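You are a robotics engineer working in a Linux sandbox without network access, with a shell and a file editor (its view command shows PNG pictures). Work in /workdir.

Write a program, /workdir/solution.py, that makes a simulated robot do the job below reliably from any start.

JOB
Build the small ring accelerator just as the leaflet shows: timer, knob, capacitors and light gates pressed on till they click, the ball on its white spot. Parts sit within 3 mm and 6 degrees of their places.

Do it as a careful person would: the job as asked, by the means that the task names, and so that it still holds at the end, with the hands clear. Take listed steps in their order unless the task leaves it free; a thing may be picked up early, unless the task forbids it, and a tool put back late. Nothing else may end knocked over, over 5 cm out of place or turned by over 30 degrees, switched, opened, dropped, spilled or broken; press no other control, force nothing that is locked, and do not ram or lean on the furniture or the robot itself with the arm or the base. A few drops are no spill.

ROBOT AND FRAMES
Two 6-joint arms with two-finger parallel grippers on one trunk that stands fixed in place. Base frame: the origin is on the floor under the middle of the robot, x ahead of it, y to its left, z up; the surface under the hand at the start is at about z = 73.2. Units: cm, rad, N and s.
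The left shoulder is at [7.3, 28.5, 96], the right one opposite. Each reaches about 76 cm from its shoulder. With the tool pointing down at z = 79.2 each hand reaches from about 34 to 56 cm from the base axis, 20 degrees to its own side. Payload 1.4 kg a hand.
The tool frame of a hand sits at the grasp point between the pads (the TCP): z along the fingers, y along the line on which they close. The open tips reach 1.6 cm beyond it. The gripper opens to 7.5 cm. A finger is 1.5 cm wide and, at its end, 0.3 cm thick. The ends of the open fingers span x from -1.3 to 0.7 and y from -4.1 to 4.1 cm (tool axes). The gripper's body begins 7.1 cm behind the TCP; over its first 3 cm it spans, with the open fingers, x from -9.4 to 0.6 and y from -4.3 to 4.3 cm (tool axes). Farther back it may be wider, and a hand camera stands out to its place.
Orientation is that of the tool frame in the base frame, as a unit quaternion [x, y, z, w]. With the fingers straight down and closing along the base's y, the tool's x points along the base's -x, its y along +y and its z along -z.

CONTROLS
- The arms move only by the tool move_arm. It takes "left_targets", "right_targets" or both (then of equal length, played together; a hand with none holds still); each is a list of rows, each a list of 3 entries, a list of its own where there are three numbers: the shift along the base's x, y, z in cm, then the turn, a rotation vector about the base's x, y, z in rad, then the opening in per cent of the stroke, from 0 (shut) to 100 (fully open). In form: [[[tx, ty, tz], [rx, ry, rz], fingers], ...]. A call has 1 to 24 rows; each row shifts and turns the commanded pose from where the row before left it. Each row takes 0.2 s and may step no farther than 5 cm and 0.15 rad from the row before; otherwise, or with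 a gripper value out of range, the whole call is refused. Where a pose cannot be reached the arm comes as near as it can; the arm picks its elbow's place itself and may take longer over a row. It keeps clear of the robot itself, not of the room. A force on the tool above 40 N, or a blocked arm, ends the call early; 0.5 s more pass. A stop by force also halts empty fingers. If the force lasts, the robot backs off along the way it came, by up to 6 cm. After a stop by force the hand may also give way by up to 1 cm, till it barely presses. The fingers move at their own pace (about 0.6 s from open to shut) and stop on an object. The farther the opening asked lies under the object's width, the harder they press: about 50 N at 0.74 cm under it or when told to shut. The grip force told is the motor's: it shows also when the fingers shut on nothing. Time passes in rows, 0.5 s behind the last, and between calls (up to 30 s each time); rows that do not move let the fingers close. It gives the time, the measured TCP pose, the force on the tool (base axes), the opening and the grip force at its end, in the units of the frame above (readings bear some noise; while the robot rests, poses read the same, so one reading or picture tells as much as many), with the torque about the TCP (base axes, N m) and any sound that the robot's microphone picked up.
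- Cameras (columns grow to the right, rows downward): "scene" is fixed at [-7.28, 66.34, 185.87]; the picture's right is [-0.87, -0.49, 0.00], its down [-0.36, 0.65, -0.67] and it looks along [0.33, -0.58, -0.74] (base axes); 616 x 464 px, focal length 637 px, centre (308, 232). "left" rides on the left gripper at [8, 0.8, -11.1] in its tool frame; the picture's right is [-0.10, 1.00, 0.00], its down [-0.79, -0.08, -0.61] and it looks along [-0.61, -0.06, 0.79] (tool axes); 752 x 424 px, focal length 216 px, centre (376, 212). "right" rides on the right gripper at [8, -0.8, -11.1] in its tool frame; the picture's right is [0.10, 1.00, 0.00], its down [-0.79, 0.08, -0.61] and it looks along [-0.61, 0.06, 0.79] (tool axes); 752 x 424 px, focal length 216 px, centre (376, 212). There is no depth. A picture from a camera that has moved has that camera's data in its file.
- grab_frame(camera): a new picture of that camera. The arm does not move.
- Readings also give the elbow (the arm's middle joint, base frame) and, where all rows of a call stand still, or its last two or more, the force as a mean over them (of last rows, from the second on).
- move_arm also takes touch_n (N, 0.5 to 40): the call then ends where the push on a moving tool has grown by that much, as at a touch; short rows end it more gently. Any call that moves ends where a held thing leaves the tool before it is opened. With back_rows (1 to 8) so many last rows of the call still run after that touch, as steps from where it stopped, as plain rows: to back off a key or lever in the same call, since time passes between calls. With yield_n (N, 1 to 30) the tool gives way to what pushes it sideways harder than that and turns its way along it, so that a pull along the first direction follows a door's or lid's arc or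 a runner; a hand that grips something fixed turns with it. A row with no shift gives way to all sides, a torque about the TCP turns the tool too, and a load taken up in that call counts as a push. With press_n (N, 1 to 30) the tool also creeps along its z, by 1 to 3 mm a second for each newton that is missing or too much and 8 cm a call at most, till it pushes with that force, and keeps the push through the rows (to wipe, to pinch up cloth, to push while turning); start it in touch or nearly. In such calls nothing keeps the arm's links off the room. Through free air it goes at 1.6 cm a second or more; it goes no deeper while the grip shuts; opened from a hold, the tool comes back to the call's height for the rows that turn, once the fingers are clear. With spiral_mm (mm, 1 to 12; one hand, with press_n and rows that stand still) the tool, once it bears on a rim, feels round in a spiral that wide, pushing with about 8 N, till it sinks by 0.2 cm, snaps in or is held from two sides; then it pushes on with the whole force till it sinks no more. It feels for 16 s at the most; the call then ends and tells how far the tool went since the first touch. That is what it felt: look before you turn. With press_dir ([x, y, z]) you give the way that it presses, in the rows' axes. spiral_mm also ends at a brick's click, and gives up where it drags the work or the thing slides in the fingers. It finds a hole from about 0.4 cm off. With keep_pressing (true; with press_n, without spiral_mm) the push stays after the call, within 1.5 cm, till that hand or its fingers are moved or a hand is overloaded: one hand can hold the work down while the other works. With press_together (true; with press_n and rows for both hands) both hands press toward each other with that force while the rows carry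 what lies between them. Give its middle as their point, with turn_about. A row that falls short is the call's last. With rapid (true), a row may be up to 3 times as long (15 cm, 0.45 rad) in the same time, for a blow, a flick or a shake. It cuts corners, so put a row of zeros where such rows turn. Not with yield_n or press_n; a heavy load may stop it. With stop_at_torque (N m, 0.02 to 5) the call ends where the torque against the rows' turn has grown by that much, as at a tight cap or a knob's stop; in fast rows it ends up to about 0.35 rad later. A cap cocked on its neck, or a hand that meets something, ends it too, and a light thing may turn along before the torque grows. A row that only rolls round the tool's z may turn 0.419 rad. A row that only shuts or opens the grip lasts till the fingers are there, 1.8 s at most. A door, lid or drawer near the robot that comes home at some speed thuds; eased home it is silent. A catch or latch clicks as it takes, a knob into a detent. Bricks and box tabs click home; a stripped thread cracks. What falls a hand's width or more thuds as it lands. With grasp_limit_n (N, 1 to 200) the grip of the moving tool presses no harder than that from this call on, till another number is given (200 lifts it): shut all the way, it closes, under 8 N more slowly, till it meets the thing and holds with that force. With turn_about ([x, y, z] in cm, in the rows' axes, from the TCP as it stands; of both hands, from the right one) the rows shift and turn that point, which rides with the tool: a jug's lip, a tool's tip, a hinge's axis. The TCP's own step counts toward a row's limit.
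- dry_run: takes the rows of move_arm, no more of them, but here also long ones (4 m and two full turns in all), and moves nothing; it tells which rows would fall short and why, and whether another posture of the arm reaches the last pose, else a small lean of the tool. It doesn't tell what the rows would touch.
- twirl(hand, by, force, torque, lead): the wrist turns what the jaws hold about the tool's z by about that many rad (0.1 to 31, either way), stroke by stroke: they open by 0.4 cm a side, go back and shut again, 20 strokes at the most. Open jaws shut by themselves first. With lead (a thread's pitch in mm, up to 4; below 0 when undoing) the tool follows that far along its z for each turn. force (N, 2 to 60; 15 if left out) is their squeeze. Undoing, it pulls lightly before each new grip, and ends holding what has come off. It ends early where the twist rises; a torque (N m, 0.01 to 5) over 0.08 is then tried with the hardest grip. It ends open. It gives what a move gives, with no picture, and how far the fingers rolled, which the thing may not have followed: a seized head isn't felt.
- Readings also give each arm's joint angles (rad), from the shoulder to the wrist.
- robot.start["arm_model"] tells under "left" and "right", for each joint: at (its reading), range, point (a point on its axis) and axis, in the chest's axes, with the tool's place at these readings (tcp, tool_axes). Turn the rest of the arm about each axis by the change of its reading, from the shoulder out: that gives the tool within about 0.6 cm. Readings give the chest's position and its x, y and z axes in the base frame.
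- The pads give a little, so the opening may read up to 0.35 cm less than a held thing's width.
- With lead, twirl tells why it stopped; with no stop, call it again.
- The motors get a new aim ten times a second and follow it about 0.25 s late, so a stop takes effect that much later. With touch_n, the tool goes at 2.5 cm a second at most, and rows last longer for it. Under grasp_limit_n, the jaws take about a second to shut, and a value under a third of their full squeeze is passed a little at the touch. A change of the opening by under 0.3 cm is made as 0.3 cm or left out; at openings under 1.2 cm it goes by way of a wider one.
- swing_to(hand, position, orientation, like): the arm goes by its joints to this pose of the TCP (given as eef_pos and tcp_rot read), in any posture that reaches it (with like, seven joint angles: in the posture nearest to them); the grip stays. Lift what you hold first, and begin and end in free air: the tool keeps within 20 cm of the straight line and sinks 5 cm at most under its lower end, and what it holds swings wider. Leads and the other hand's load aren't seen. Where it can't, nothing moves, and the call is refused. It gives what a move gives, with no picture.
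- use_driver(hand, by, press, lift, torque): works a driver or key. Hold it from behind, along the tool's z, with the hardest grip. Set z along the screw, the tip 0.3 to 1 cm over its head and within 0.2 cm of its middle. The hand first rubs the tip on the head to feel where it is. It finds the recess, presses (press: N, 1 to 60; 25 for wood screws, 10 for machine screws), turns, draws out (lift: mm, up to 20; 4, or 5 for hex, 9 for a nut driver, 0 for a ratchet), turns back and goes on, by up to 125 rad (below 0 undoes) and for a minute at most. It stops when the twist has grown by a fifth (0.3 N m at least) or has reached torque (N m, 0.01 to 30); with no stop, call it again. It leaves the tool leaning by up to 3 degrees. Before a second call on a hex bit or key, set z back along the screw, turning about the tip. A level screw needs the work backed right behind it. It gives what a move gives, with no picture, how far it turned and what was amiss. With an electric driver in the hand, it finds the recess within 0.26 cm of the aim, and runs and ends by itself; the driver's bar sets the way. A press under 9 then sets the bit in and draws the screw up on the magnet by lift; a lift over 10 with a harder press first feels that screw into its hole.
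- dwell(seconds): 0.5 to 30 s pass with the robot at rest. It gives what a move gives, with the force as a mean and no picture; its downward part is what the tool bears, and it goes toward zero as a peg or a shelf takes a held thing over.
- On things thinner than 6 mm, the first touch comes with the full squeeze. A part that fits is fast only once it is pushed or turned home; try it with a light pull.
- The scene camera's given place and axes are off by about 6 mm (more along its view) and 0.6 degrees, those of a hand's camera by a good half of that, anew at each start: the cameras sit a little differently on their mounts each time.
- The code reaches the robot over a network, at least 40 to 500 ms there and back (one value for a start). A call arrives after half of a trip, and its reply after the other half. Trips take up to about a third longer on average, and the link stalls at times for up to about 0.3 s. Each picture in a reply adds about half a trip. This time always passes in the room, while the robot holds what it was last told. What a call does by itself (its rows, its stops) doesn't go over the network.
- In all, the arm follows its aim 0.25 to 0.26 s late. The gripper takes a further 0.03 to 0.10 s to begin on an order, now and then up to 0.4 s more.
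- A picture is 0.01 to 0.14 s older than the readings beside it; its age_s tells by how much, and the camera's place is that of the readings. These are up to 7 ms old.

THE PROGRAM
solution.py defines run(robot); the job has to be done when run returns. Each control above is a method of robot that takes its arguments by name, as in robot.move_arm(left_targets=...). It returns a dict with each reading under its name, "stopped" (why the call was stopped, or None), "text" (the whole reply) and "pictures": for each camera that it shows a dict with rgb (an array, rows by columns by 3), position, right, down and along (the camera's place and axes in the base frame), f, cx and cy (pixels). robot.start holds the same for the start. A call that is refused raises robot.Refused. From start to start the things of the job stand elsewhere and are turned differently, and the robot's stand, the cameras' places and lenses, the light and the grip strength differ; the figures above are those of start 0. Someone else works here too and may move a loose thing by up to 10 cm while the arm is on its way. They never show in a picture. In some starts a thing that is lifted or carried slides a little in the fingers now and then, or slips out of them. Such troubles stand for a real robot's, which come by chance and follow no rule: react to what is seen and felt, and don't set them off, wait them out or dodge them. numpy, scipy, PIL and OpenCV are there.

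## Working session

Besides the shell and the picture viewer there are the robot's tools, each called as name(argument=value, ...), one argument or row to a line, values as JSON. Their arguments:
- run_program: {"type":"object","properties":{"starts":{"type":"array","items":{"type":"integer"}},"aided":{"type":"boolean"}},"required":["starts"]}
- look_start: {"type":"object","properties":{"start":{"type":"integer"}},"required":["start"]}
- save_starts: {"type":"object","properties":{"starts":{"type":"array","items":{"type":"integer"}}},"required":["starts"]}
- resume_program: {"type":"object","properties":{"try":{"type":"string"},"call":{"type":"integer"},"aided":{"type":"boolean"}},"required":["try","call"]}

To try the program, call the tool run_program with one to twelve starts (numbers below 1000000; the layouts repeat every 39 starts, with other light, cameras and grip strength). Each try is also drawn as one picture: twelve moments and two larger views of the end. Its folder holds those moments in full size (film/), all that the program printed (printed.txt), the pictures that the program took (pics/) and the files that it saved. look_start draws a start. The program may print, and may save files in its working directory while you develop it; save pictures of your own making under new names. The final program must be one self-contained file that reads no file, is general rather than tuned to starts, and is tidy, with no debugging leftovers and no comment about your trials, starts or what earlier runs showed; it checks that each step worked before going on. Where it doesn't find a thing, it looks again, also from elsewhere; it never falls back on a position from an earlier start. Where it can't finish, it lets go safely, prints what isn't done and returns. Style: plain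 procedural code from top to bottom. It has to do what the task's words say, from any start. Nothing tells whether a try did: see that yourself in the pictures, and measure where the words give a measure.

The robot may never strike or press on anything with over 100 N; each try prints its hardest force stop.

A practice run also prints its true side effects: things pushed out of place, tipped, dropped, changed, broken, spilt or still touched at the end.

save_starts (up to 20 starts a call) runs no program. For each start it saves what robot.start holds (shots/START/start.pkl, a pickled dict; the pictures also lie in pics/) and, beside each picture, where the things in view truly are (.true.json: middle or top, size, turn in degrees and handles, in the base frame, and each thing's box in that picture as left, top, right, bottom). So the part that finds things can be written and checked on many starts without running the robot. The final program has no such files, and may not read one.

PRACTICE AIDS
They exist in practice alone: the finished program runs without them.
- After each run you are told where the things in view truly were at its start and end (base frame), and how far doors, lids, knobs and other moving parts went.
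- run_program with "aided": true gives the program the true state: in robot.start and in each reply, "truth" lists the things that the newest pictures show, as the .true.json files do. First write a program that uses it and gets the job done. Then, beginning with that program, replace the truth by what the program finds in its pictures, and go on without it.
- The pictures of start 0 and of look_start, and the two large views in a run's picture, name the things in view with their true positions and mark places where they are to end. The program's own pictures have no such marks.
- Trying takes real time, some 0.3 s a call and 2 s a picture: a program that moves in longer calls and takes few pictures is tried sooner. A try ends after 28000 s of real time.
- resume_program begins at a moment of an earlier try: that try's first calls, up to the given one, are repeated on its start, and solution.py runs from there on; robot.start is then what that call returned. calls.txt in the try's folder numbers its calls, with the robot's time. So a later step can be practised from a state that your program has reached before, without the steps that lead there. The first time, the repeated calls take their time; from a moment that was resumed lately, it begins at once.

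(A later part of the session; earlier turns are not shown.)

```bash
cd /workdir; cat src/4_find.py; cat dev/hooks.py dev/m.sh dev/n.sh dev/s.py dev/t_a.py dev/ed.py
```

```text
# ---------------------------------------------------------------- finding things by colour
# A colour is three ranges: of log(red / green), of log(blue / green) and of log brightness,
# after the picture has been balanced on the mat.

MAT_COLOUR = np.array([68, 90, 77]) / 255
COLOURS = {"mat": ((-0.55, -0.15), (-0.35, -0.04), (-2.4, 0)), "lime": ((-2, -0.55), (-2, -0.25), (-2, 1)),
           "blue": ((-2, -0.2), (0.24, 2), (-3, 1)), "purple": ((0.08, 1), (0.22, 2), (-3, 1)),
           "red": ((0.5, 3), (-0.34, 0.3), (-3, 1)), "orange": ((0.38, 1.1), (-3, -0.42), (-3, 1)),
           "yellow": ((-0.12, 0.34), (-3, -0.66), (-3, 1)), "grey": ((-0.2, 0.04), (0.02, 0.25), (-2.2, -0.3)),
           "dark": ((-0.15, 0.28), (-0.13, 0.25), (-5, -1.3)), "pale": ((-0.13, 0.075), (-0.08, 0.09), (-0.95, 1)),
           "table": ((0.07, 0.3), (-0.27, -0.06), (-1.2, 1))}


def colour_mask(view, colour, shadow=0.0):
    """The pixels of a colour, which may lie in a shadow so deep."""
    if view.shades is None:
        logs = np.log(cv2.GaussianBlur(view.light, (0, 0), 0.6) + 0.002) / 2.2
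        red, green, blue = np.moveaxis(logs, 2, 0)
        mat = (abs(green - red - 0.3) < 0.15) & (abs(green - blue - 0.17) < 0.12)
        if mat.sum() > 6000:
            view.arm.balance = (np.log(MAT_COLOUR) - np.median(logs[mat][::7], 0)).astype(np.float32)
        logs += view.arm.balance
        view.shades = np.dstack([logs[..., 0] - logs[..., 1], logs[..., 2] - logs[..., 1], logs.max(2)])
    low, high = np.transpose(COLOURS[colour])
    return cv2.inRange(view.shades, low - [0, 0, shadow], high) > 0


def seen_share(views, colour, unseen=0.0):
    """For each cell of the table, the share of the views that show this colour there."""
    maps = [ground_map(view, colour_mask(view, colour).astype(np.uint8), MAT_TOP) for view in views]
    hits, looks = sum(found * shown.astype(int) for found, shown in maps), sum(shown.astype(int) for _, shown in maps)
    return np.where(looks, hits / np.maximum(looks, 1), unseen).astype(np.float32)


def find_mat(views):
    """Finds the mat, calibrates on its edges, and gives its front, back, right and left limit."""
    size = [round(2 * half / CELL) | 1 for half in MAT_HALF]
    cover = cv2.blur(seen_share(views, "mat", 0.5), size, borderType=cv2.BORDER_CONSTANT)
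    at = np.unravel_index(cover.argmax(), cover.shape)
    world.state[MAT.slot] = GROUND_X[at], GROUND_Y[at], 0
    if sum(track_mat(view, screens_of(view, [])) for view in views) < 3:
        raise Trouble("the mat is not to be found")
    for view in views:
        view.pose = camera_at(view.arm, view.q)
    return [middle + side * half for middle, half in zip(world.state[MAT.slot], MAT_HALF) for side in (-1, 1)]


def find_fixtures(views):
    """The foot of the leaflet and the middles of the spools on either side of it."""
    behind = (GROUND_X > world.mat[1] - 2) & (GROUND_X < world.mat[1] + 24)
    white, table = seen_share(views, "pale"), seen_share(views, "table")

    def foot(x, y):
        face, before = (x > 0) & (x < 3) & (abs(y) < 21), (x < 0) & (x > -3) & (abs(y) < 21)
        return balanced(face, before | ((x > -1) & (x < 2) & (abs(abs(y) - 22.5) < 1.5)))

    _, leaflet = best_place(white, foot, np.arange(-16, 17, 2) * DEG, behind & (GROUND_X < world.mat[1] + 14))
    spools = []
    for side in (-1, 1):
        beside = behind & (side * (GROUND_Y - leaflet[1, 3]) > 28) & (GROUND_X > world.mat[1] + 9)
        beside &= (GROUND_Y > world.mat[2]) & (GROUND_Y < world.mat[3] + 5)
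        spools.append(best_place(1 - table.clip(0, 0.5) * 2, lambda x, y: balanced(
            (x < 2) & (np.hypot(x, y) < 10), (x < 2) & (abs(np.hypot(x, y) - 11.5) < 1.5)), [0], beside)[1])
    return leaflet, spools


def on_mat(x, y, margin=0.0):
    x0, y0, yaw = world.state[MAT.slot]
    x, y = x - x0, y - y0
    return (abs(x + yaw * y) < MAT_HALF[0] - margin) & (abs(y - yaw * x) < MAT_HALF[1] - margin)


def on_board(x, y, margin=0.0):
    return (abs(carry(inverse(board_pose()), [(x, y, 0)])[0, :2]) + margin < BOARD_HALF).all()


def ground_height(x, y):
    """The height of what lies under a part: the board, the mat or the bare table."""
    if on_board(x, y):
        return BOARD_TOP
    return MAT_TOP if on_mat(x, y, -0.5) else MAT_TOP - MAT_THICKNESS


def middle_of(kind, T):
    return carry(T, [kind.middle])[..., 0, :]


def resting_doubt(kind, T, length):
    """What is known of a part that lies about near this pose, as a covariance in its own frame."""
    x, y, z = middle_of(kind, T)
    if on_board(x, y, -0.8 * kind.radius):
        height, tilt = 0.7, 12 * DEG
    elif on_mat(x, y, -kind.radius) and not on_mat(x, y, kind.radius):
        height, tilt = 0.2, 4 * DEG
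    else:
        height, tilt = 0.15, 0.8 * DEG
    return restated(spread((length, length, height), (tilt, tilt, 15 * DEG)), inverse(T) @ shift(x, y, z))


def silhouette(view, kind, T):
    """Where a part with pose T in the camera's frame shows its colour and where it does not, and their corner."""
    pixels = project(view, carry(T, np.concatenate(kind.shape.solids))).clip(-200, view.size + 200)
    rim = int(np.clip(0.45 * view.focal / middle_of(kind, T)[2], 3, 7))
    corner = np.floor(pixels.min(0)).astype(int) - rim - 1
    size = np.ceil(pixels.max(0)).astype(int) + rim + 2 - corner
    mask = convex_mask(view, kind.shape.solids, T, np.zeros(size[::-1], np.uint8), 1, corner)
    mask[(grown(mask, rim) > 0) & (mask == 0)] = 2
    for patch, normal in kind.shape.patches:
        if normal is None or (T[:3, :3] @ normal) @ carry(T, patch)[0] < 0:
            convex_mask(view, [patch], T, mask, 0 if normal is None else 2, corner)
    return (mask == 1).astype(np.float32), (mask == 2).astype(np.float32), corner


def evidence_of(view, colour, unknown, shadow=0.0):
    """1 where the picture shows the colour, 0 where it does not, and in between where it cannot tell."""
    return np.where(unknown, 0.45, colour_mask(view, colour, shadow)).astype(np.float32)


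def likeness(view, kind, T, evidence, reach):
    """How well a part's silhouette fits the colour when it may slide by some pixels, and by which it slides."""
    if middle_of(kind, T)[2] < 4:
        return 0.0, np.zeros(2)
    body, rim, corner = silhouette(view, kind, T)
    window = cv2.warpAffine(evidence, np.c_[np.eye(2), reach - corner].astype(float), np.add(body.shape[::-1], 2 * reach).tolist(),
                            flags=cv2.INTER_NEAREST, borderValue=0.45)
    extra = cv2.matchTemplate((window == 1).astype(np.float32), rim, cv2.TM_CCORR)
    scores = cv2.matchTemplate(window, body, cv2.TM_CCORR) / (body.sum() + extra + 1)
    return float(scores.max()), np.array(np.unravel_index(scores.argmax(), scores.shape))[::-1] - reach


def point_under(view, pixel, z):
    ray = view.pose[:3, :3] @ np.r_[(pixel - view.centre) / view.focal, 1]
    return view.pose[:3, 3] + ray * (z - view.pose[2, 3]) / min(ray[2], -1e-3)


def slid(view, kind, T, pixels):
    """The pose, moved along the table so that it shows so many pixels away."""
    middle = middle_of(kind, T)
    there = point_under(view, project(view, carry(inverse(view.pose), [middle]))[0] + pixels, middle[2])
    return shift(*(there - middle)) @ T


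def colour_candidates(view, kind, evidence, edges, reach):
    """Where the part's colour ends, across each sample of its silhouette."""
    body, rim, corner = silhouette(view, kind, edges.pose)
    near = edges.pixels[:, None] - corner + np.array([[-2], [2]]) * edges.normals[:, None]
    inward = pixels_at(body, near) * pixels_at(rim, near)[:, ::-1]
    steps = np.arange(-reach - 3, reach + 3.01)
    profile = pixels_at(evidence, edges.pixels[:, None] + steps[:, None] * edges.normals[:, None])
    fall = (profile[:, :-4] + profile[:, 1:-3] - profile[:, 3:-1] - profile[:, 4:]) / 2
    return peaks((inward[:, :1] - inward[:, 1:]) * fall - 0.6, steps[2:-2], 2.0)


def lamp_vote(view, kind, T):
    """1 if the red lamp of a light gate shows where this pose has it, -1 if it ought to but does not."""
    lamp = carry(T, [(0, 0, 2.85)])[0]
    pixel = project(view, lamp)
    if kind is not GATE or unit(lamp) @ T[:3, 2] > -0.15 or not inside(view, pixel, 4):
        return 0
    u, v = pixel.round().astype(int)
    red, blue, _ = np.moveaxis(view.shades[v - 2:v + 3, u - 2:u + 3], 2, 0)
    return 0 if gripper_mask(view)[v, u] else 1 if (red + blue.clip(None, 0)).max() > 0.25 else -1


def rated(view, kind, fit, doubt, evidence):
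    """Adds to a fit its covariance, how well the colour matches, and its merit on the whole."""
    fit.doubt = np.linalg.inv(np.linalg.inv(doubt) + fit.information)
    fit.match = likeness(view, kind, fit.pose, evidence, 1)[0]
    fit.merit = fit.match + 0.4 * fit.score + 0.06 * lamp_vote(view, kind, fit.pose)
    return fit


def fit_part(view, kind, T, doubt, evidence, screens, start=None):
    """Fits a part near pose T in the camera's frame: roughly by its colour, then finely by its edges."""
    scale = view.focal / max(middle_of(kind, T)[2], 5)
    search = [(int(reach * scale) + 3, reach * scale / 2 + 1) for reach in (0.9, 0.4)]
    rough = fit_edges(view, kind.shape, T, doubt, (), search, start, partial(colour_candidates, view, kind, evidence))
    return rated(view, kind, fit_edges(view, kind.shape, T, doubt, screens, NARROW, rough.pose), doubt, evidence)


def fit_resting(view, kind, T, evidence, screens):
    """Fits a part that lies about near pose T."""
    fit = fit_part(view, kind, inverse(view.pose) @ T, resting_doubt(kind, T, 1.0), evidence, screens)
    fit.pose = view.pose @ fit.pose
    return fit


def search_part(view, kind, evidence, pixel, reach, screens, any_rest):
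    """The best of all ways in which a part may lie near a pixel."""
    back, found = inverse(view.pose), []
    for rests in (kind.rests[:kind.usual_rests], kind.rests[kind.usual_rests:] if any_rest else []):
        tries = []
        for rest in rests:
            x, y, _ = point_under(view, pixel, MAT_TOP + middle_of(kind, rest)[2])
            yaws = np.arange(0, 360 / (len(kind.twins) if abs(rest[2, 2]) > 0.9 else 1), 15) * DEG
            poses = shift(x, y, ground_height(x, y)) @ turn("z", yaws) @ rest
            matches, slides = zip(*(likeness(view, kind, back @ T, evidence, reach) for T in poses))
            best = matches >= np.maximum(np.roll(matches, 1), np.roll(matches, -1)).clip(0.35)
            tries += [(matches[k], slid(view, kind, poses[k], slides[k])) for k in np.flatnonzero(best)]
        fits = [fit_resting(view, kind, T, evidence, screens) for _, T in sorted(tries, key=lambda t: -t[0])[:5]]
        for fit in fits:
            fit.merit -= 0.05 * bool(found)
        found += fits
        if found and max(fit.match for fit in found) > 0.8:
            break
    return max(found, key=lambda fit: fit.merit, default=None)


def surroundings(view, part=None, built=True):
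    """The kinds of the parts other than this one, each with its pose in the camera's frame."""
    poses = [board_pose() @ other.place if built and other.place is not None else
             tool_at(view.arm, view.q) @ view.arm.in_hand if other is view.arm.load else other.pose for other in world.parts]
    return [(other.kind, inverse(view.pose) @ T) for other, T in zip(world.parts, poses) if other is not part and T is not None]


def screens_of(view, parts):
    """The gripper, the board and these parts, as shapes with poses in the camera's frame."""
    return [gripper_screen(view), (BARE_BOARD, inverse(view.pose) @ board_pose())] + [(kind.shape, T) for kind, T in parts]


def covered(view, parts, colour=None, before=np.inf):
    """The pixels hidden by the gripper, the board's fittings, and parts that have this colour or lie nearer than a distance."""
    mask = np.zeros(view.size[::-1], np.uint8)
    convex_mask(view, BARE_BOARD.solids[1:], inverse(view.pose) @ board_pose(), mask)
    for kind, T in parts:
        convex_mask(view, [s for s in kind.shape.solids if kind.colour == colour or norm(carry(T, s).mean(0)) < before], T, mask)
    return (grown(mask, 2) > 0) | gripper_mask(view)


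def setting(view, part, T, shadow=0.0):
    """For a part near pose T in the camera's frame: the evidence of its colour, and the screens that may hide it."""
    kind, middle = part.kind, middle_of(part.kind, T)
    near = [(other, at) for other, at in surroundings(view, part)
            if norm(np.cross(middle_of(other, at), unit(middle))) < other.radius + 2 * kind.radius + 1]
    return evidence_of(view, kind.colour, covered(view, near, kind.colour, norm(middle)), shadow), screens_of(view, near)


def refit(view, part, T, tight, wide, starts):
    """Fits a part within a tight covariance of pose T in the camera's frame, unless it has clearly shifted."""
    evidence, screens = setting(view, part, T, 0.5)
    kept = fit_edges(view, part.kind.shape, T, tight, screens, MEDIUM[1:], starts[0])
    kept = rated(view, part.kind, kept, tight, evidence)
    free = max((fit_part(view, part.kind, starts[0], wide, evidence, screens, start) for start in starts), key=lambda fit: fit.merit)
    kept.shifted, free.shifted = False, True
    note("   refit", kept.match, kept.score, gap(T, kept.pose) * [10, 10, 10, 57, 57, 57], "free", free.merit - kept.merit, gap(T, free.pose) * [10, 10, 10, 57, 57, 57])
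    return free if free.merit > kept.merit + 0.06 else kept


def may_lie_at(x, y):
    """Whether a part can lie there, on the table before or between the fixtures."""
    front, back, right, left = world.mat
    cell = ((np.array([x, y]) - RELIEF_CORNER) / GRAIN).astype(int).clip(0, np.subtract(RELIEF_SIZE, 1))
    return front - 3 < x < back + 20 and right - 3.5 < y < left + 6 + 0.4 * (x - front) and (world.fixed[tuple(cell)] < 77 or x < back)


def in_sight(eye, spot):
    """Whether the fixtures leave the view from the eye to a spot free."""
    return headroom(world.fixed, np.linspace(eye, spot + 3 * unit(eye - spot), 30, axis=-2)) > 0


def sightings(view, kind, steepness):
    """Parts of a kind that the view shows apart from the known ones, at no flatter an angle than this."""
    evidence = evidence_of(view, kind.colour, covered(view, surroundings(view)))
    count, _, boxes, centres = cv2.connectedComponentsWithStats(
        cv2.morphologyEx((evidence == 1).astype(np.uint8), cv2.MORPH_CLOSE, np.ones((3, 3))))
    found = []
    for (_, _, width, height, area), centre in zip(boxes[1:], centres[1:]):
        spot = point_under(view, centre, MAT_TOP + 1)
        sight = spot - view.pose[:3, 3]
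        scale = view.focal / (sight @ view.pose[:3, 2])
        if -unit(sight)[2] < steepness or scale < 9 * steepness - 1.5 or not may_lie_at(*spot[:2]):
            continue
        size = kind.radius * scale
        if 0.25 < area / size ** 2 < 12 and in_sight(view.pose[:3, 3], spot):
            reach = int(0.3 * size + abs(max(width, height) / 2 - 0.8 * size)) + 2
            fit = search_part(view, kind, evidence, centre, reach, [gripper_screen(view)], kind.name in world.upset)
            if fit and fit.match > 0.5:
                show("seen_" + kind.colour, view, kind.shape, Record(pose=inverse(view.pose) @ fit.pose, score=fit.match))
                found.append(fit)
    return found


def shows(view, spot):
    seen = carry(inverse(view.pose), [spot])[0]
    pixel = project(view, seen)
    return (seen[2] > 4 and inside(view, pixel, 15) and not gripper_mask(view)[tuple(pixel[::-1].astype(int))]
            and in_sight(view.pose[:3, 3], spot))


def agreement(views, kind, T):
    """How well the three best views bear out that a part lies there."""
    ranked = []
    for view in views:
        if shows(view, middle_of(kind, T)):
            ranked.append((norm(middle_of(kind, T) - view.pose[:3, 3]) ** 2 / (view.pose[2, 3] - MAT_TOP), view))
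    matches = [likeness(view, kind, inverse(view.pose) @ T, evidence_of(view, kind.colour, gripper_mask(view)), 3)[0]
               for _, view in sorted(ranked, key=lambda pair: pair[0])[:3]]
    return np.mean(matches + matches[:1]) if matches else 0.0


def swap_ends(capacitor):
    flip = shift(z=3.4) @ turn("x", PI)
    capacitor.pose, capacitor.doubt = capacitor.pose @ flip, restated(capacitor.doubt, flip)


def note_print(view, part):
    """Weighs which end of a capacitor bears the print, which is its top, and turns its pose to suit."""
    T, red = inverse(view.pose) @ part.pose, colour_mask(view, "red")
    x, y = (grid.ravel() for grid in np.meshgrid(np.linspace(-0.55, 0.55, 9), np.linspace(-1.3, 1.3, 19)))
    for z, side in ((3.4, 1), (0, -1)):
        points = carry(T, np.c_[x, y, np.full(len(x), z)])
        pixels = project(view, points)
        facing = -side * unit(points.mean(0)) @ T[:3, 2]
        if facing > 0.3 and points[:, 2].min() > 3 and inside(view, pixels).all():
            u, v = pixels.round().astype(int).T
            if not covered(view, surroundings(view, part), "red", norm(points.mean(0)))[v, u].any():
                part.top_known += side * np.clip((0.85 - red[v, u].mean()) / 0.15, -1, 1) * (facing * view.focal / points[0, 2] / 10) ** 2
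    if part.top_known < 0:
        part.top_known *= -1
        swap_ends(part)


def lost_parts():
    return [part for part in world.parts if part.pose is None and part.place is None and all(arm.load is not part for arm in world.arms)]


def collect(views, kind):
    """Gives poses to those parts of a kind that have none, as far as the views show them."""
    for steepness, least in ((0.8, 0.72), (0.62, 0.68), (0.62, 0.55), (0.4, 0.55)):
        for view in views:
            missing = [part for part in lost_parts() if part.kind is kind]
            if not missing:
                return
            fits = sightings(view, kind, steepness)
            for fit in fits:
                fit.match = agreement(views, kind, fit.pose)
                note("seen", kind.name, middle_of(kind, fit.pose), round(fit.merit, 2), round(fit.match, 2))
            for part, fit in zip(missing, sorted((fit for fit in fits if fit.match > least), key=lambda fit: -fit.match)):
                if all(other.pose is None or norm(middle_of(other.kind, other.pose) - middle_of(kind, fit.pose)) > 1.5 for other in world.parts):
                    part.pose, part.doubt, part.top_known, part.blame = fit.pose, fit.doubt, 0.0, 0
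                    note("found", kind.name, middle_of(kind, fit.pose), fit.match)


# ---- development hooks
import pickle, os, time, sys, traceback
np.set_printoptions(precision=2, suppress=True, linewidth=200)
LOG = []
T0 = time.time()
SHOW = Record(n=0, on=True, pic=0, call=0)
def note(*a):
    with open('notes.txt', 'a') as f: print(f"[{time.time()-T0:.0f}s c{SHOW.call} p{SHOW.pic}]", *[round(float(v), 2) if isinstance(v, (float, np.floating)) else v for v in a], file=f if SHOW.on else sys.stdout)
def overlay(view, items, screens=(), z=None, size=520):
    rgb = (view.light.clip(0, 1) ** (1 / 2.2) * 255).astype(np.uint8)
    uvs = [visible_edges(view, s, T, screens).pixels for s, T in items]
    a = np.concatenate(uvs + [np.zeros((0, 2))])
    if not len(a): a = np.array([[0, 0], view.size])
    crop = np.r_[np.maximum(a.min(0) - 22, 0), np.minimum(a.max(0) + 22, view.size)].astype(int)
    z = z or min(6, size / max(crop[2:] - crop[:2]) if max(crop[2:] - crop[:2]) < 300 else 1.6)
    im = cv2.resize(rgb[crop[1]:crop[3], crop[0]:crop[2]], None, fx=z, fy=z, interpolation=cv2.INTER_CUBIC)
    for uv, col in zip(uvs, [(0, 255, 255), (255, 0, 255), (255, 255, 0)] * 9):
        for u, v in (uv - crop[:2] + .5) * z - .5: cv2.circle(im, (int(round(u * 16)), int(round(v * 16))), 12, col, -1, cv2.LINE_AA, 4)
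    return im[::-1, ::-1].copy()
def show(tag, view, shape, fit, screens=()):
    if not SHOW.on or fit is None: return
    os.makedirs('show', exist_ok=True); SHOW.n += 1
    im = overlay(view, [(shape, fit.pose)], screens)
    cv2.putText(im, f"p{SHOW.pic} {tag} {fit.score:.2f}", (4, 16), 0, .5, (255, 255, 255), 1)
    cv2.imwrite(f'show/{SHOW.pic:03d}_{SHOW.n:04d}_{tag}.jpg', im[:, :, ::-1])
class Logged:
    def __init__(s, r):
        s.r = r; s.start = r.start; s.Refused = r.Refused; s.keep('start', {}, r.start)
    def keep(s, name, kw, r):
        d = {k: r[k] for k in r.keys() if k != 'pictures'}; d['call'] = name; d['args'] = kw
        if r.get('pictures'):
            d['pictures'] = {c: {k: (cv2.imencode('.png', np.asarray(p[k]))[1] if k == 'rgb' else p[k]) for k in p.keys()} for c, p in r['pictures'].items()}
        if hasattr(world, 'state'): d['state'] = world.state.copy()
        if name == 'grab_frame': d['world'] = world_dict()
        with open('log.pkl', 'ab') as f: pickle.dump(d, f)
        if 'truth' in d: SHOW.truth = d['truth']
    def __getattr__(s, name):
        def call(**kw):
            SHOW.call += 1; SHOW.pic += name == 'grab_frame'
            r = getattr(s.r, name)(**kw); s.keep(name, kw, r)
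            odd = [l for l in r['text'].split('\n') if l and not l.startswith(('left_', 'right_', 'chest', 'time', 'stops so far', 'right joints', 'left joints')) and 'as much as was asked' not in l]
            if odd and name != 'grab_frame': note('TEXT', odd)
            return r
        return call
_run = run
def run(robot):
    try: _run(Logged(robot))
    except Exception as e: note(traceback.format_exc()); print('CRASH', repr(e))
    import resource; note('END', 'cpu', time.process_time(), 'MB', resource.getrusage(resource.RUSAGE_SELF).ru_maxrss // 1024)
def world_dict():
    d = {k: v for k, v in world.__dict__.items() if k not in ('robot', 'reply', 'built', 'fixed', 'parts', 'arms')}
    def place(p): return None if p.place is None else [q is p.place for q in p.kind.places].index(True)
    d['parts'] = [{**p.__dict__, 'kind': p.kind.name, 'place': place(p), 'blame': 0} for p in world.parts]
    d['arms'] = [{**a.__dict__, 'load': None if a.load is None else [p is a.load for p in world.parts].index(True)} for a in world.arms]
    d['SHOW'] = (SHOW.call, SHOW.pic)
    return d
def save_world():
    """a checkpoint to resume from"""
    os.makedirs('cp', exist_ok=True)
    pickle.dump(world_dict(), open(f'cp/{SHOW.call:04d}.pkl', 'wb')); note('CHECKPOINT', SHOW.call)
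try: START = int(os.getcwd().split('_start')[-1])
except ValueError: START = 0
CAP = Record(time=1e9, troubles=3)
def checkpoint(kind):
    save_world()
    return time.time() - T0 > CAP.time or sum(p.failures for p in world.parts if p.kind is kind) >= CAP.troubles
def set_up_resume(robot, path):
    load_world(robot, path)
    read_arms(robot.start)
    for arm in world.arms: arm.aim = stated_tool(arm, arm.q)
def load_world(robot, path):
    d = pickle.load(open(path, 'rb')) if isinstance(path, str) else dict(path); SHOW.call, SHOW.pic = d.pop('SHOW')
    world.__dict__.update(d); world.robot = robot
    world.parts = [Record(**p) for p in d['parts']]
    for p in world.parts:
        p.kind = [k for k in BY_SIZE if k.name == p.kind][0]
        if p.place is not None: p.place = p.kind.places[p.place]
    world.arms = [Record(**a) for a in d['arms']]
    for a in world.arms:
        if a.load is not None: a.load = world.parts[a.load]
    world.fixed = fixed_relief()
    world.built = joined([(BARE_BOARD, shift())] + [(p.kind.shape, p.place) for p in world.parts if p.place is not None])
#!/bin/bash
# m.sh run start : the moves and troubles
cd /workdir/runs/$(printf %03d $1)_start$2
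grep -E 'MOVE|TROUBLE|END|SLID|stuck|felt|held at|pressed|Error|still moving' notes.txt | sed -E 's/^\[[0-9]+s /[/; s/ +/ /g; s/\[ /[/g; s/ \]/]/g; s/(\.[0-9])[0-9]+/\1/g; s/(held at|felt|pressed|stuck)( True| False)? \[([^ ]+ [^ ]+ [^ ]+)[^]]*\]/\1\2 [\3]/' | cut -c1-130
#!/bin/bash
# n.sh run start [from-call [to-call]] : notes without the noise
cd /workdir/runs/$(printf %03d $1)_start$2
awk -v a=${3:-0} -v b=${4:-99999} '{c=$2; sub(/^c/,"",c); if ($1 !~ /^\[/ || (c+0>=a && c+0<=b)) print}' notes.txt | grep -v -e '\] seen' -e '\] learn' -e CHECKPOINT | sed -E 's/^\[[0-9]+s /[/; s/ +/ /g; s/\[ /[/g; s/(\.[0-9])[0-9]+/\1/g' | cut -c1-170
# s.py run start pattern [pattern...] : sheet of overlays; pattern = pic[:tag]
import sys,glob,cv2,numpy as np
d=f'/workdir/runs/{int(sys.argv[1]):03d}_start{sys.argv[2]}/show'; ims=[]; size=330
for p in sys.argv[3:]:
    n,_,t=p.partition(':'); fs=sorted(glob.glob(f'{d}/{int(n):03d}_*{t}*.jpg'))
    for f in fs[-1:]:
        im=cv2.imread(f); k=size/max(im.shape[:2]); im=cv2.resize(im,None,fx=k,fy=k,interpolation=cv2.INTER_AREA)
        ims.append(np.pad(im,((0,size-im.shape[0]),(0,size-im.shape[1]),(0,0))))
n=min(4,len(ims))
while len(ims)%n: ims.append(ims[0]*0)
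cv2.imwrite('/workdir/v/a.png',np.vstack([np.hstack(ims[i:i+n]) for i in range(0,len(ims),n)]))


def run(robot):
    global MODE
    MODE = START % 2
    CAP.time = 1350
    set_up(robot)
    survey()
    save_world()
    for kind in [TIMER, KNOB, BLUE_COIL, ORANGE_COIL, GATE, BALL]:
        if time.time() - T0 < CAP.time: build(kind)
    for arm in world.arms: park(arm)
def sub(f,a,b,n=1):
    f='/workdir/'+f; s=open(f).read(); assert a in s,(f,a); open(f,'w').write(s.replace(a,b) if n==0 else s.replace(a,b,n))
def between(f,a,b,new):
    """replace from the start of a up to (not including) b"""
    f='/workdir/'+f; s=open(f).read(); i=s.index(a); j=len(s) if b is None else s.index(b,i+1); open(f,'w').write(s[:i]+new+s[j:])
```

```bash
cd /workdir; dev/m.sh 12 0 | cut -c1-110; echo; dev/m.sh 12 2 | cut -c1-110
```

```text
[c61 p27] MOVE timer right [41.0 -67.0 74.3] 4.0 1.0 to [40.4 -33.8 74.2] True 0.8 [0.0 -0.0 -1.]
[c84 p31] held at [0.0 0.0 0.7] False
[c85 p31] pressed True [0.2 -0.2 2.1] [-5.1 1.2 17.9]
[c91 p32] MOVE knob right [57.1 -64.0 73.8] 1.9 1.0 to [28.3 9.9 73.2] False 5.2 [0.6 0.0 -0.7]
[c103 p35] SLID
[c115 p35] MOVE knob right [28.3 9.9 74.0] 1.9 1.0 to [40.3 -35.7 76.7] True 1.0 [0. 0. -1.]
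[c134 p39] held at [-0.1 -0.1 -8.3] False
[c140 p39] pressed False [-0.4 13.0 9.8] [-2.4 -0.8 18.1]
[c142 p40] SLID
[c142 p40] stuck [-0.2 20.1 7.9]
[c155 p41] held at [-0.5 -0.9 -7.0] False
[c161 p41] pressed False [-1.6 -3.6 9.6] [-4.5 7.5 26.8]
[c163 p42] SLID
[c163 p42] stuck [-2.4 -5.9 5.3]
[c183 p43] held at [-2.3 -2.0 4.4] False
[c188 p43] pressed False [-2.4 -2.2 7.3] [-6.3 9. 30.]
[c190 p44] SLID
[c190 p44] stuck [-3.3 -5.7 -3.5]
[c205 p45] held at [-0.4 0.5 -8.8] False
[c212 p45] pressed False [-2.5 -3.8 2.2] [-6.7 5.2 33.1]
[c214 p46] stuck [-3.4 -4.4 -3.2]
[c217 p46] TROUBLE the part does not go onto its place
[c219 p46] TROUBLE in recovery there is no room to set the part down
[c221 p47] SLID
[c226 p47] TROUBLE in recovery something lies under the part
[c233 p48] MOVE knob right [28.9 9.2 74.0] 1.9 1.0 to [40.3 -35.7 76.7] True 1.0 [-0. 0. -1.]
[c242 p51] SLID
[c244 p52] SLID
[c251 p52] held at [0.2 0.5 -7.6] False
[c257 p52] pressed False [0.1 1.5 -4.3] [-5.8 10.3 23.6]
[c259 p53] stuck [0.0 -0.1 -5.9]
[c277 p54] held at [0.0 0.1 -6.2] False
[c283 p54] pressed False [-0.0 2.8 -2.3] [-4.7 8.6 21.9]
[c289 p55] MOVE blue coil right [27.3 -81.8 75.2] 4.6 1.0 to [48.4 -34.2 74.2] True 1.1 [0.3 -0.0 -0.9]
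[c319 p59] held at [-0.6 0.5 0.6] False
[c325 p60] MOVE orange coil right [29.2 -64.8 75.2] 4.6 1.0 to [32.4 -33.4 74.2] True 0.4 [-0.1 0.0 -0.9]
[c351 p64] held at [-0.8 0.7 0.6] False
[c357 p65] MOVE light gate right [22.2 -49.7 73.8] 3.4 1.0 to [23.5 -65.9 73.8] False 8.9 [-0.4 -0.0 -0.9]
[c380 p68] MOVE light gate right [25.2 -65.0 73.8] 3.4 1.0 to [23.1 -14.5 73.2] False 6.1 [-0.5 -0.2 -0.8]
[c402 p71] MOVE light gate right [23.5 -13.4 74.9] 3.4 1.0 to [48.2 -37.7 76.7] True 0.7 [-0. -0. -1.]
[c421 p75] held at [0.2 0.1 -5.7] False
[c423 p75] felt [-0.1 -0.5 -1.4] True [0. 0. -1.5]
[c423 p75] pressed True [-0.1 -0.5 -1.4] [0. 0. -1.5]
[c429 p76] MOVE light gate right [47.2 -59.7 73.9] 3.4 1.0 to [25.1 -65.1 73.2] False 5.4 [0.2 -0.6 -0.7]
[c451 p79] MOVE light gate right [25.1 -65.3 74.9] 3.4 1.0 to [32.5 -29.9 76.7] True 0.8 [-0.1 0. -0.9]
[c462 p82] SLID
[c471 p83] held at [0.3 -1.6 0.7] False
[c476 p83] pressed False [4.0 -6.7 -1.9] [0.1 -0.8 1.6]
[c478 p84] stuck [2.3 -3.4 -0.9]
[c494 p85] held at [0.9 -2. 0.4] False
[c499 p85] pressed False [6.8 -8.8 -2.4] [0.2 0.2 0.6]
[c501 p86] SLID
[c501 p86] stuck [5.0 -6.2 0.9]
[c514 p87] held at [-0.2 -0.7 2.1] False
[c520 p87] pressed False [-0.7 -1.8 5.1] [-7.7 -15.6 31.5]
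[c522 p88] stuck [-0.5 -1.2 1.0]
[c537 p89] held at [-0.8 -0.6 1.9] False
[c543 p89] pressed False [0.3 -4.9 -2.1] [-0.6 0. -0.4]
[c545 p90] stuck [1.6 -6.7 -3.3]
[c547 p90] TROUBLE the part does not go onto its place
[c566 p91] MOVE light gate right [23.1 -14.2 74.9] 3.4 1.0 to [32.6 -29.9 76.7] True 2.4 [-0.2 0. -0.9]
[c568 p92] MOVE light gate right [25.0 -14.1 73.8] 3.4 1.0 to [23.1 -12.5 73.8] False 12.1 [-0.3 0. -0.9]
[c588 p95] MOVE light gate right [23.1 -13.1 73.8] 3.4 1.0 to [32.6 -29.9 76.7] True 6.0 [-0. 0.8 -0.5]
[c612 p99] held at [-0.0 0.8 -0.9] False
[c615 p99] pressed True [0.1 1.1 1.1] [-3. 6.7 16.7]
[c621 p100] MOVE ball right [46.4 -80.9 73.8] 1.4 1.0 to [32.2 -36.8 77.4] True 3.3 [0.1 -0.7 -0.6]
[c645 p104] held at [0.6 -0.6 -3.4] False
[c653 p105] END cpu 50.9 MB 339

[c51 p23] MOVE timer right [37.6 -31.7 74.3] 6.4 1.0 to [42.6 -13.1 74.2] True 1.8 [-0.0 0.0 -1.]
[c72 p27] held at [-0.9 0.5 0.4] False
[c76 p27] pressed True [-1.3 0.5 1.3] [-6.6 -1.2 17.4]
[c82 p28] MOVE knob right [58.6 -40.4 74.0] 1.9 1.0 to [40.6 -13.1 76.7] True 1.1 [0.0 0.1 -0.9]
[c85 p29] MOVE knob right [59.0 -40.6 74.0] 1.9 1.0 to [40.6 -13.1 76.7] True 2.9 [0.0 -0.1 -0.9]
[c109 p33] held at [-0.0 0.1 -0.7] False
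[c112 p33] pressed True [0.4 -0.7 0.4] [2. -0.4 13.8]
[c118 p34] MOVE blue coil right [53.7 -33.2 75.1] 4.6 1.0 to [50.2 -36.9 73.2] False 3.4 [0.1 0.0 -0.9]
[c130 p36] TROUBLE the arm has not arrived: stopped in row 5 (right hand): the held thing left the tool; the c
[c134 p37] MOVE blue coil right [53.1 -32.4 75.1] 4.6 1.0 to [50.2 -36.9 73.2] False 3.4 [0. -0.0 -1.]
[c158 p40] MOVE blue coil right [50.3 -36.9 75.2] 4.6 1.0 to [42.5 -21.1 74.2] True 0.4 [-0. -0.1 -0.9]
[c183 p44] held at [0.0 -0.6 0.3] False
[c189 p45] MOVE orange coil right [37.4 -44.4 75.2] 4.6 1.0 to [42.6 -5.1 74.2] True 0.5 [0. 0. -1.]
[c216 p49] held at [-0.3 -0.2 0.4] False
[c222 p50] MOVE light gate right [30.0 -32.4 73.8] 3.4 1.0 to [30.7 -53.9 73.2] False 5.2 [0.2 -0.5 -0.8]
[c244 p53] MOVE light gate right [31.2 -53.8 74.9] 3.4 1.0 to [46.1 -5.1 76.7] True 0.7 [0. -0. -1.]
[c266 p57] held at [-8.1 -5.0 -19.6] False
[c268 p58] stuck [-6.9 -3.4 -18.9]
[c279 p59] held at [-5.1 -3.3 -16.5] False
[c281 p60] stuck [-3.8 -3.2 -11.9]
[c298 p61] held at [-1.9 -2.1 -4.6] False
[c300 p61] felt [3.8 -0.6 -0.1] False [-2.6 -2.2 9.8]
[c302 p61] pressed True [-0.6 -3.5 -2.8] [-1.4 -2.2 14.5]
[c308 p62] MOVE light gate right [32.5 -63.5 73.8] 3.4 1.0 to [29.8 -62.4 73.8] False 8.8 [0.0 0.0 -1.]
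[c332 p65] MOVE light gate right [30.6 -61.1 73.8] 3.4 1.0 to [30.7 -59.7 73.2] False 6.1 [-0.2 -0.5 -0.8]
[c341 p68] SLID
[c352 p68] MOVE light gate right [30.8 -59.8 74.9] 3.4 1.0 to [39.3 -20.7 76.7] True 0.7 [-0. 0. -1.]
[c361 p71] SLID
[c375 p72] held at [-1.3 -0.2 -11.1] False
[c377 p73] stuck [-1.3 0.0 -11.8]
[c389 p74] held at [-1.0 0.2 -11.0] False
[c391 p75] stuck [-1.1 0.0 -11.3]
[c403 p76] held at [-0.5 0.3 -10.1] False
[c405 p77] stuck [-1.1 0.0 -10.9]
[c416 p78] held at [-1.5 0.3 -6.3] True
[c425 p80] TROUBLE no grasp suits the part
[c436 p84] MOVE ball right [59.2 -66.3 73.9] 1.4 1.0 to [39.2 -4.9 77.4] True 3.6 [0.6 -0.3 -0.6]
[c440 p86] MOVE ball right [62.7 -58.7 73.7] 1.4 1.0 to [39.2 -4.9 77.4] True 3.9 [0.7 0. -0.6]
[c455 p90] SLID
[c468 p90] held at [-0.5 -0.9 -3.0] False
[c477 p91] END cpu 44.1 MB 335
```

```bash
cd /workdir; python dev/s.py 12 0 33:hover 34:grasp 35:hand 36:hover 37:grasp 38:hand 39:hand 40:hand 41:hand 43:hand 51:hand 55:seat; dev/n.sh 12 0 115 143
```

```text
[c115 p35] rise [1.3 0.5 -38.2 0.1 -0.1 -0.0] lag [1.4 1.4 4.9 ] [0.3 0. -1.2]
[c115 p35] MOVE knob right [28.3 9.9 74.0] 1.9 1.0 to [40.3 -35.7 76.7] True 1.0 [0. 0. -1.]
[c117 p36] recheck track curve False 0.9 0.7 [-0.5 0.8 -0.0 0.0 0.9 0.0]
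[c117 p36] recheck lock clip False 0.8 0.7 [1.3 0.5 -0.7 0.1 -0.2 0.2]
[c117 p36] recheck lock clip False 0.8 0.8 [0.1 0.4 -0.1 -0.5 -0.2 -0.7]
[c117 p36] recheck knob True 0.7 0.7 [-1.5 2.5 -0.1 -0.2 -0.0 4.2]
[c117 p36] lower [-3.1 1.9 -55.2 -0.3 0.1 4.0] lag [0. 0. 0.] [-0.5 0. 1. ]
[c118 p36] lower [-2.3 2.3 -21.8 -0.1 -0.0 0.4 ] lag [-2.3 2.3 0.3] [0.5 -0.8 1. ]
[c119 p36] lower [0.0 0.0 -7.9 0.2 0.0 -0.1] lag [-2.2 2.4 1.1] [2.4 2.1 -0.5]
[c121 p37] refit 0.8 0.5 [-0.4 -0.5 -2.5 -0.0 0.2 -2.3] free -0.0 [-0.2 0.9 -0.5 -0.2 0.2 16.1 ]
[c122 p37] shut 1.7 49.7 [1.9 1.3 -4.6 -0.4 0.1 -2.4]
[c124 p38] refit 0.6 0.6 [-0.3 -0.0 -0.3 0.1 -0.7 -0.5] free 0.0 [-0.3 -1.4 -2.7 0.5 -1.3 -0.4]
[c124 p38] lower [1.3 -1.2 -23.3 0.4 -0.4 0.6 ] lag [0. 0. 0.] [0.9 0.3 0.5]
[c125 p38] lower [-0.0 0.1 -20.0 0.2 0.1 -0.1] lag [-0.1 0.1 -1.7] [-2.1 0.6 1. ]
[c127 p39] refit 0.6 0.7 [-0.1 -0.2 -0.2 -0.3 -0.7 -0.4] free -0.0 [-0.4 2.5 -3.3 -4.9 2.3 -0.9]
[c127 p39] settle [0.1 -0.0 -2.2 -0.6 -0.1 -0.1]
[c128 p39] settle [-0.7 0.5 -0.3 -0.2 0.4 -0.2]
[c129 p39] lower [-0.3 -0.2 -15.5 -0.2 0.3 0.0] lag [0. 0. 0.] [0.9 0.5 -0.5]
[c130 p39] lower [1.8 0.1 -12.1 0.0 -0.4 0.1] lag [1.8 0.1 0.3] [0.3 0.4 -0.5]
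[c131 p39] lower [0.5 0.2 -8.8 0.0 -0.2 0.1] lag [2.4 0.3 0.5] [0. -0.9 1. ]
[c132 p39] lower [0.0 0.2 -8.6 0.0 -0.2 0.1] lag [2.4 0.6 -2.2] [-2.2 -0.5 3.5]
[c133 p39] lower [0.0 1.2 -8.2 0.0 -0.0 0.0] lag [2.5 1.8 -4.9 ] [-0.5 0.4 6.8]
[c134 p39] held at [-0.1 -0.1 -8.3 0.1 -0.0 -0.1] False
[c134 p39] press [-0.1 -0.1 -8.3 0.1 -0.0 -0.1] lag [-0.0 1.4 -8.5] [-0.8 0.8 7.3]
[c135 p39] press [0.1 0.5 -7.9 0.6 0.0 0.0] lag [0.1 2.0 -15.1] [-2.9 1.9 13.2]
[c136 p39] press [-0.1 0.8 -8.0 0.7 0.0 0.0] lag [-0.0 2.4 -22.2] [-2.1 2. 16.7]
[c137 p39] press [-0.2 1.4 -7.6 0.4 0.1 0.0] lag [-0.2 2.9 -28.7] [-2.7 2.4 19.6]
[c138 p39] press [-0.2 7.4 2.6 0.8 -0.1 0.4] lag [-0.1 8.9 -25.5] [-2.7 1.2 15.6]
[c139 p39] press [-0.6 7.4 4.0 0.7 -0.1 -0.0] lag [-0.6 9.0 -31.1] [-4.7 1.5 21.2]
[c140 p39] press [-0.4 13.0 9.8 0.7 0.1 0.3] lag [-0.4 14.5 -32.2] [-2.4 -0.8 18.1]
[c140 p39] pressed False [-0.4 13.0 9.8 0.7 0.1 0.3] [-2.4 -0.8 18.1]
[c142 p40] refit 0.6 0.1 [0.0 -0.1 -0.0 -0.2 -0.1 -0.1 ] free 0.1 [0.7 2.9 2.1 -2.4 -0.2 -0.3]
[c142 p40] SLID
[c142 p40] stuck [-0.2 20.1 7.9 -0.9 -0.1 0.3]
[c143 p40] rise [-0.1 -0.3 -2.4 -0.0 0.2 -0.1] lag [-0.1 -0.3 2.5] [-0.4 -0.3 -1.3]
```

View /workdir/v/a.png

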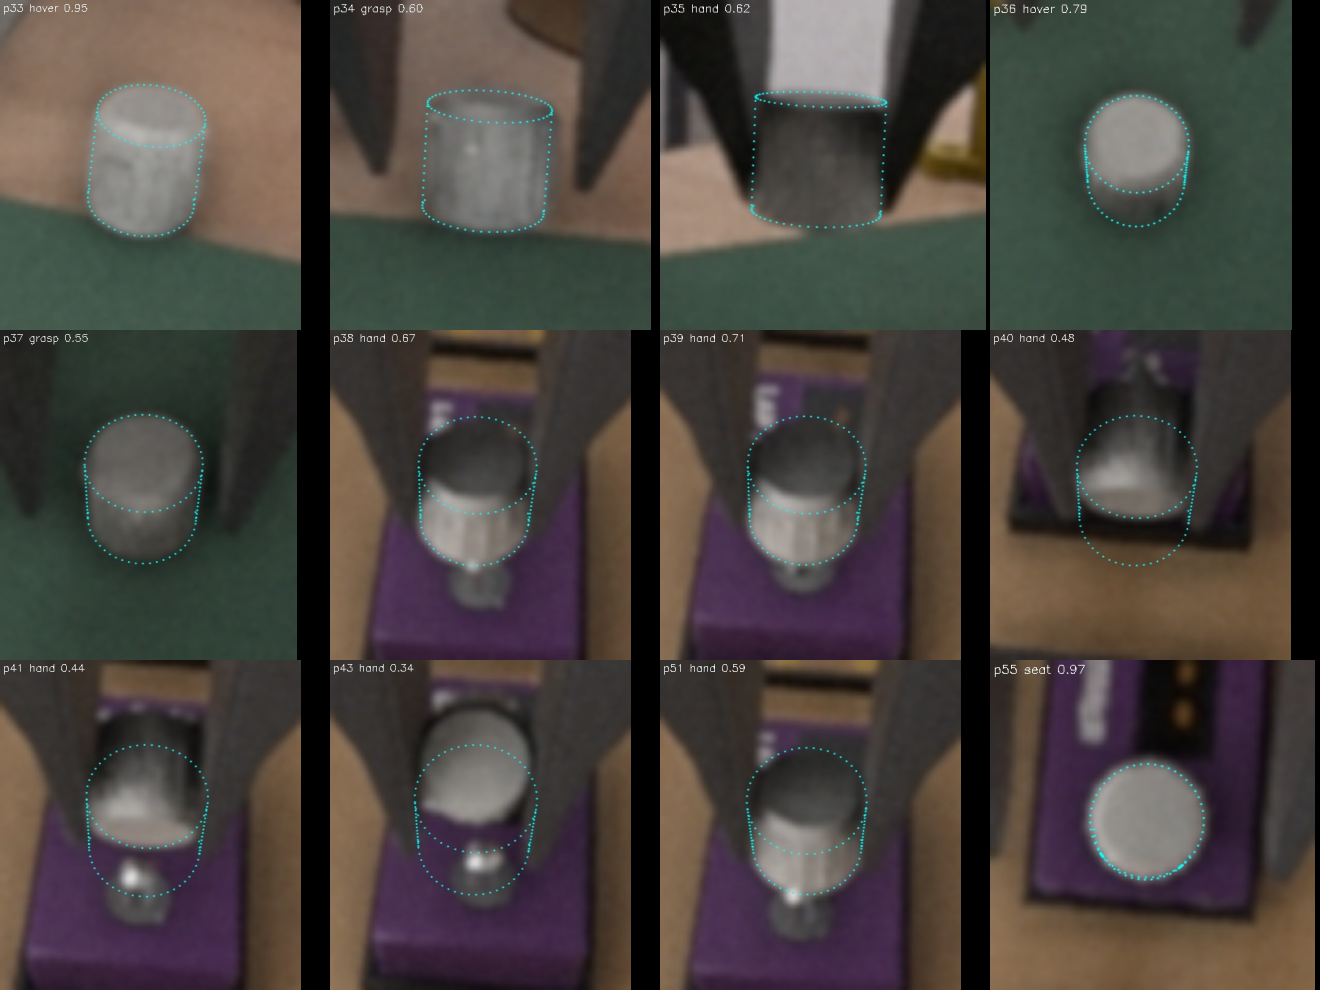

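```bash
cd /workdir; python dev/s.py 12 0 80:hover 81:grasp 82:hand 83:hand 84:hand 85:hand 86:hand 87:hand 88:hand 89:hand 90:hand 99:hand; dev/n.sh 12 0 451 478 | grep -v -e recheck -e rise
```

```text
[c451 p79] MOVE light gate right [25.1 -65.3 74.9] 3.4 1.0 to [32.5 -29.9 76.7] True 0.8 [-0.1 0. -0.9]
[c454 p80] lower [2.5 -0.2 -51.0 0.1 1.4 1.1] lag [0. 0. 0.] [-0.8 0.8 -0.2]
[c455 p80] lower [1.8 -0.1 -20.1 -0.1 -0.0 0.2] lag [1.8 -0.1 0.2] [-0.6 0.7 0.4]
[c456 p80] lower [-1.1 1.6 -7.0 0.3 -0.0 -0.1] lag [0.7 1.4 1.2] [1.2 -1.5 -0.2]
[c457 p80] lower [-0.9 -0.6 -1.7 0.0 -0.1 -0.1] lag [-0.1 0.8 -0.5] [0.2 0. 0.4]
[c459 p81] refit 0.7 0.7 [-0.4 -0.5 -0.7 0.2 0.7 0.0] free -0.0 [-0.6 -0.6 -0.6 0.2 0.9 0.0]
[c460 p81] shut 3.3 49.6 [-0.3 1.1 0.8 0.3 -0.7 -0.0]
[c462 p82] refit 0.6 0.5 [-0.6 -0.2 -0.1 -1.0 -0.4 0.2] free 0.0 [5.2 -0.7 0.1 -1.8 -13.2 -1.3]
[c462 p82] SLID
[c462 p82] settle [0.2 0.9 -4.2 13.4 -2.1 1.4]
[c463 p82] lower [1.5 -1.3 -16.4 -0.0 -0.4 0.0] lag [0. 0. 0.] [-0.9 1. -0.3]
[c465 p83] refit 0.7 0.4 [0.4 -0.0 -0.8 0.0 -0.4 -0.0] free -0.0 [0.8 -0.1 -1.1 -0.9 -1.0 -0.3]
[c465 p83] lower [-0.3 -0.2 -10.2 0.2 -0.0 -0.1] lag [0. 0. 0.] [-0.9 0.1 -0.9]
[c466 p83] lower [-1.9 0.1 -8.0 0.2 0.3 -0.2] lag [-1.9 0.1 -0.7] [0.5 -0.1 -0.3]
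[c467 p83] lower [-0.8 0.2 -5.5 -0.0 0.4 -0.0] lag [-2.8 0.4 -1.2] [0.6 -0.2 1.8]
[c468 p83] lower [1.1 -0.5 -1.9 -0.2 -0.2 -0.0] lag [-1.6 -0.1 -0.7] [0.2 0.4 0.6]
[c469 p83] lower [1.2 -1.1 -0.1 -0.3 -0.3 -0.1] lag [-0.4 -1.2 -1.9] [0.5 -1.6 1.3]
[c470 p83] lower [0.3 -2.3 0.2 -0.6 -0.1 -0.1] lag [-1.3 -2.5 -7.5] [-0.7 -1.6 6. ]
[c471 p83] held at [0.3 -1.6 0.7 -1.3 -0.1 0.4] False
[c471 p83] press [0.3 -1.6 0.7 -1.3 -0.1 0.4] lag [0.2 -1.6 -12.3 ] [-2.9 -1.9 10.1]
[c472 p83] press [0.8 -1.4 1.1 -1.4 -0.1 0.5] lag [0.5 -1.5 -19. ] [-3.2 -6.2 16.6]
[c473 p83] press [0.3 -1.6 1.4 -1.3 -0.2 0.5] lag [0.0 -1.7 -25.7] [-4.8 -8.4 21.7]
[c474 p83] press [-0. -1.8 1.9 -1.1 -0.3 0.6] lag [-0.3 -1.9 -32.3] [-5.2 -11.9 26.1]
[c475 p83] press [0.6 -2.6 3.2 -0.9 -0.2 0.2] lag [0.2 -2.7 -38.0] [-6. -12.5 33.4]
[c476 p83] TEXT ['stopped in row 1 (right hand): the force on the tool passed its limit at 41 N (the readings are from after the stop); the commanded pose is now the meas
[c476 p83] pressed False [4.0 -6.7 -1.9 -2.5 -1. 0.5 ] [0.1 -0.8 1.6]
[c478 p84] refit 0.7 0.4 [0.2 -0.0 -0.5 -0.0 -0.0 0.4] free 0.0 [8.5 0.5 -3.8 0.3 -15. 1.5]
[c478 p84] stuck [2.3 -3.4 -0.9 -2.2 -0.4 -0.0]
```

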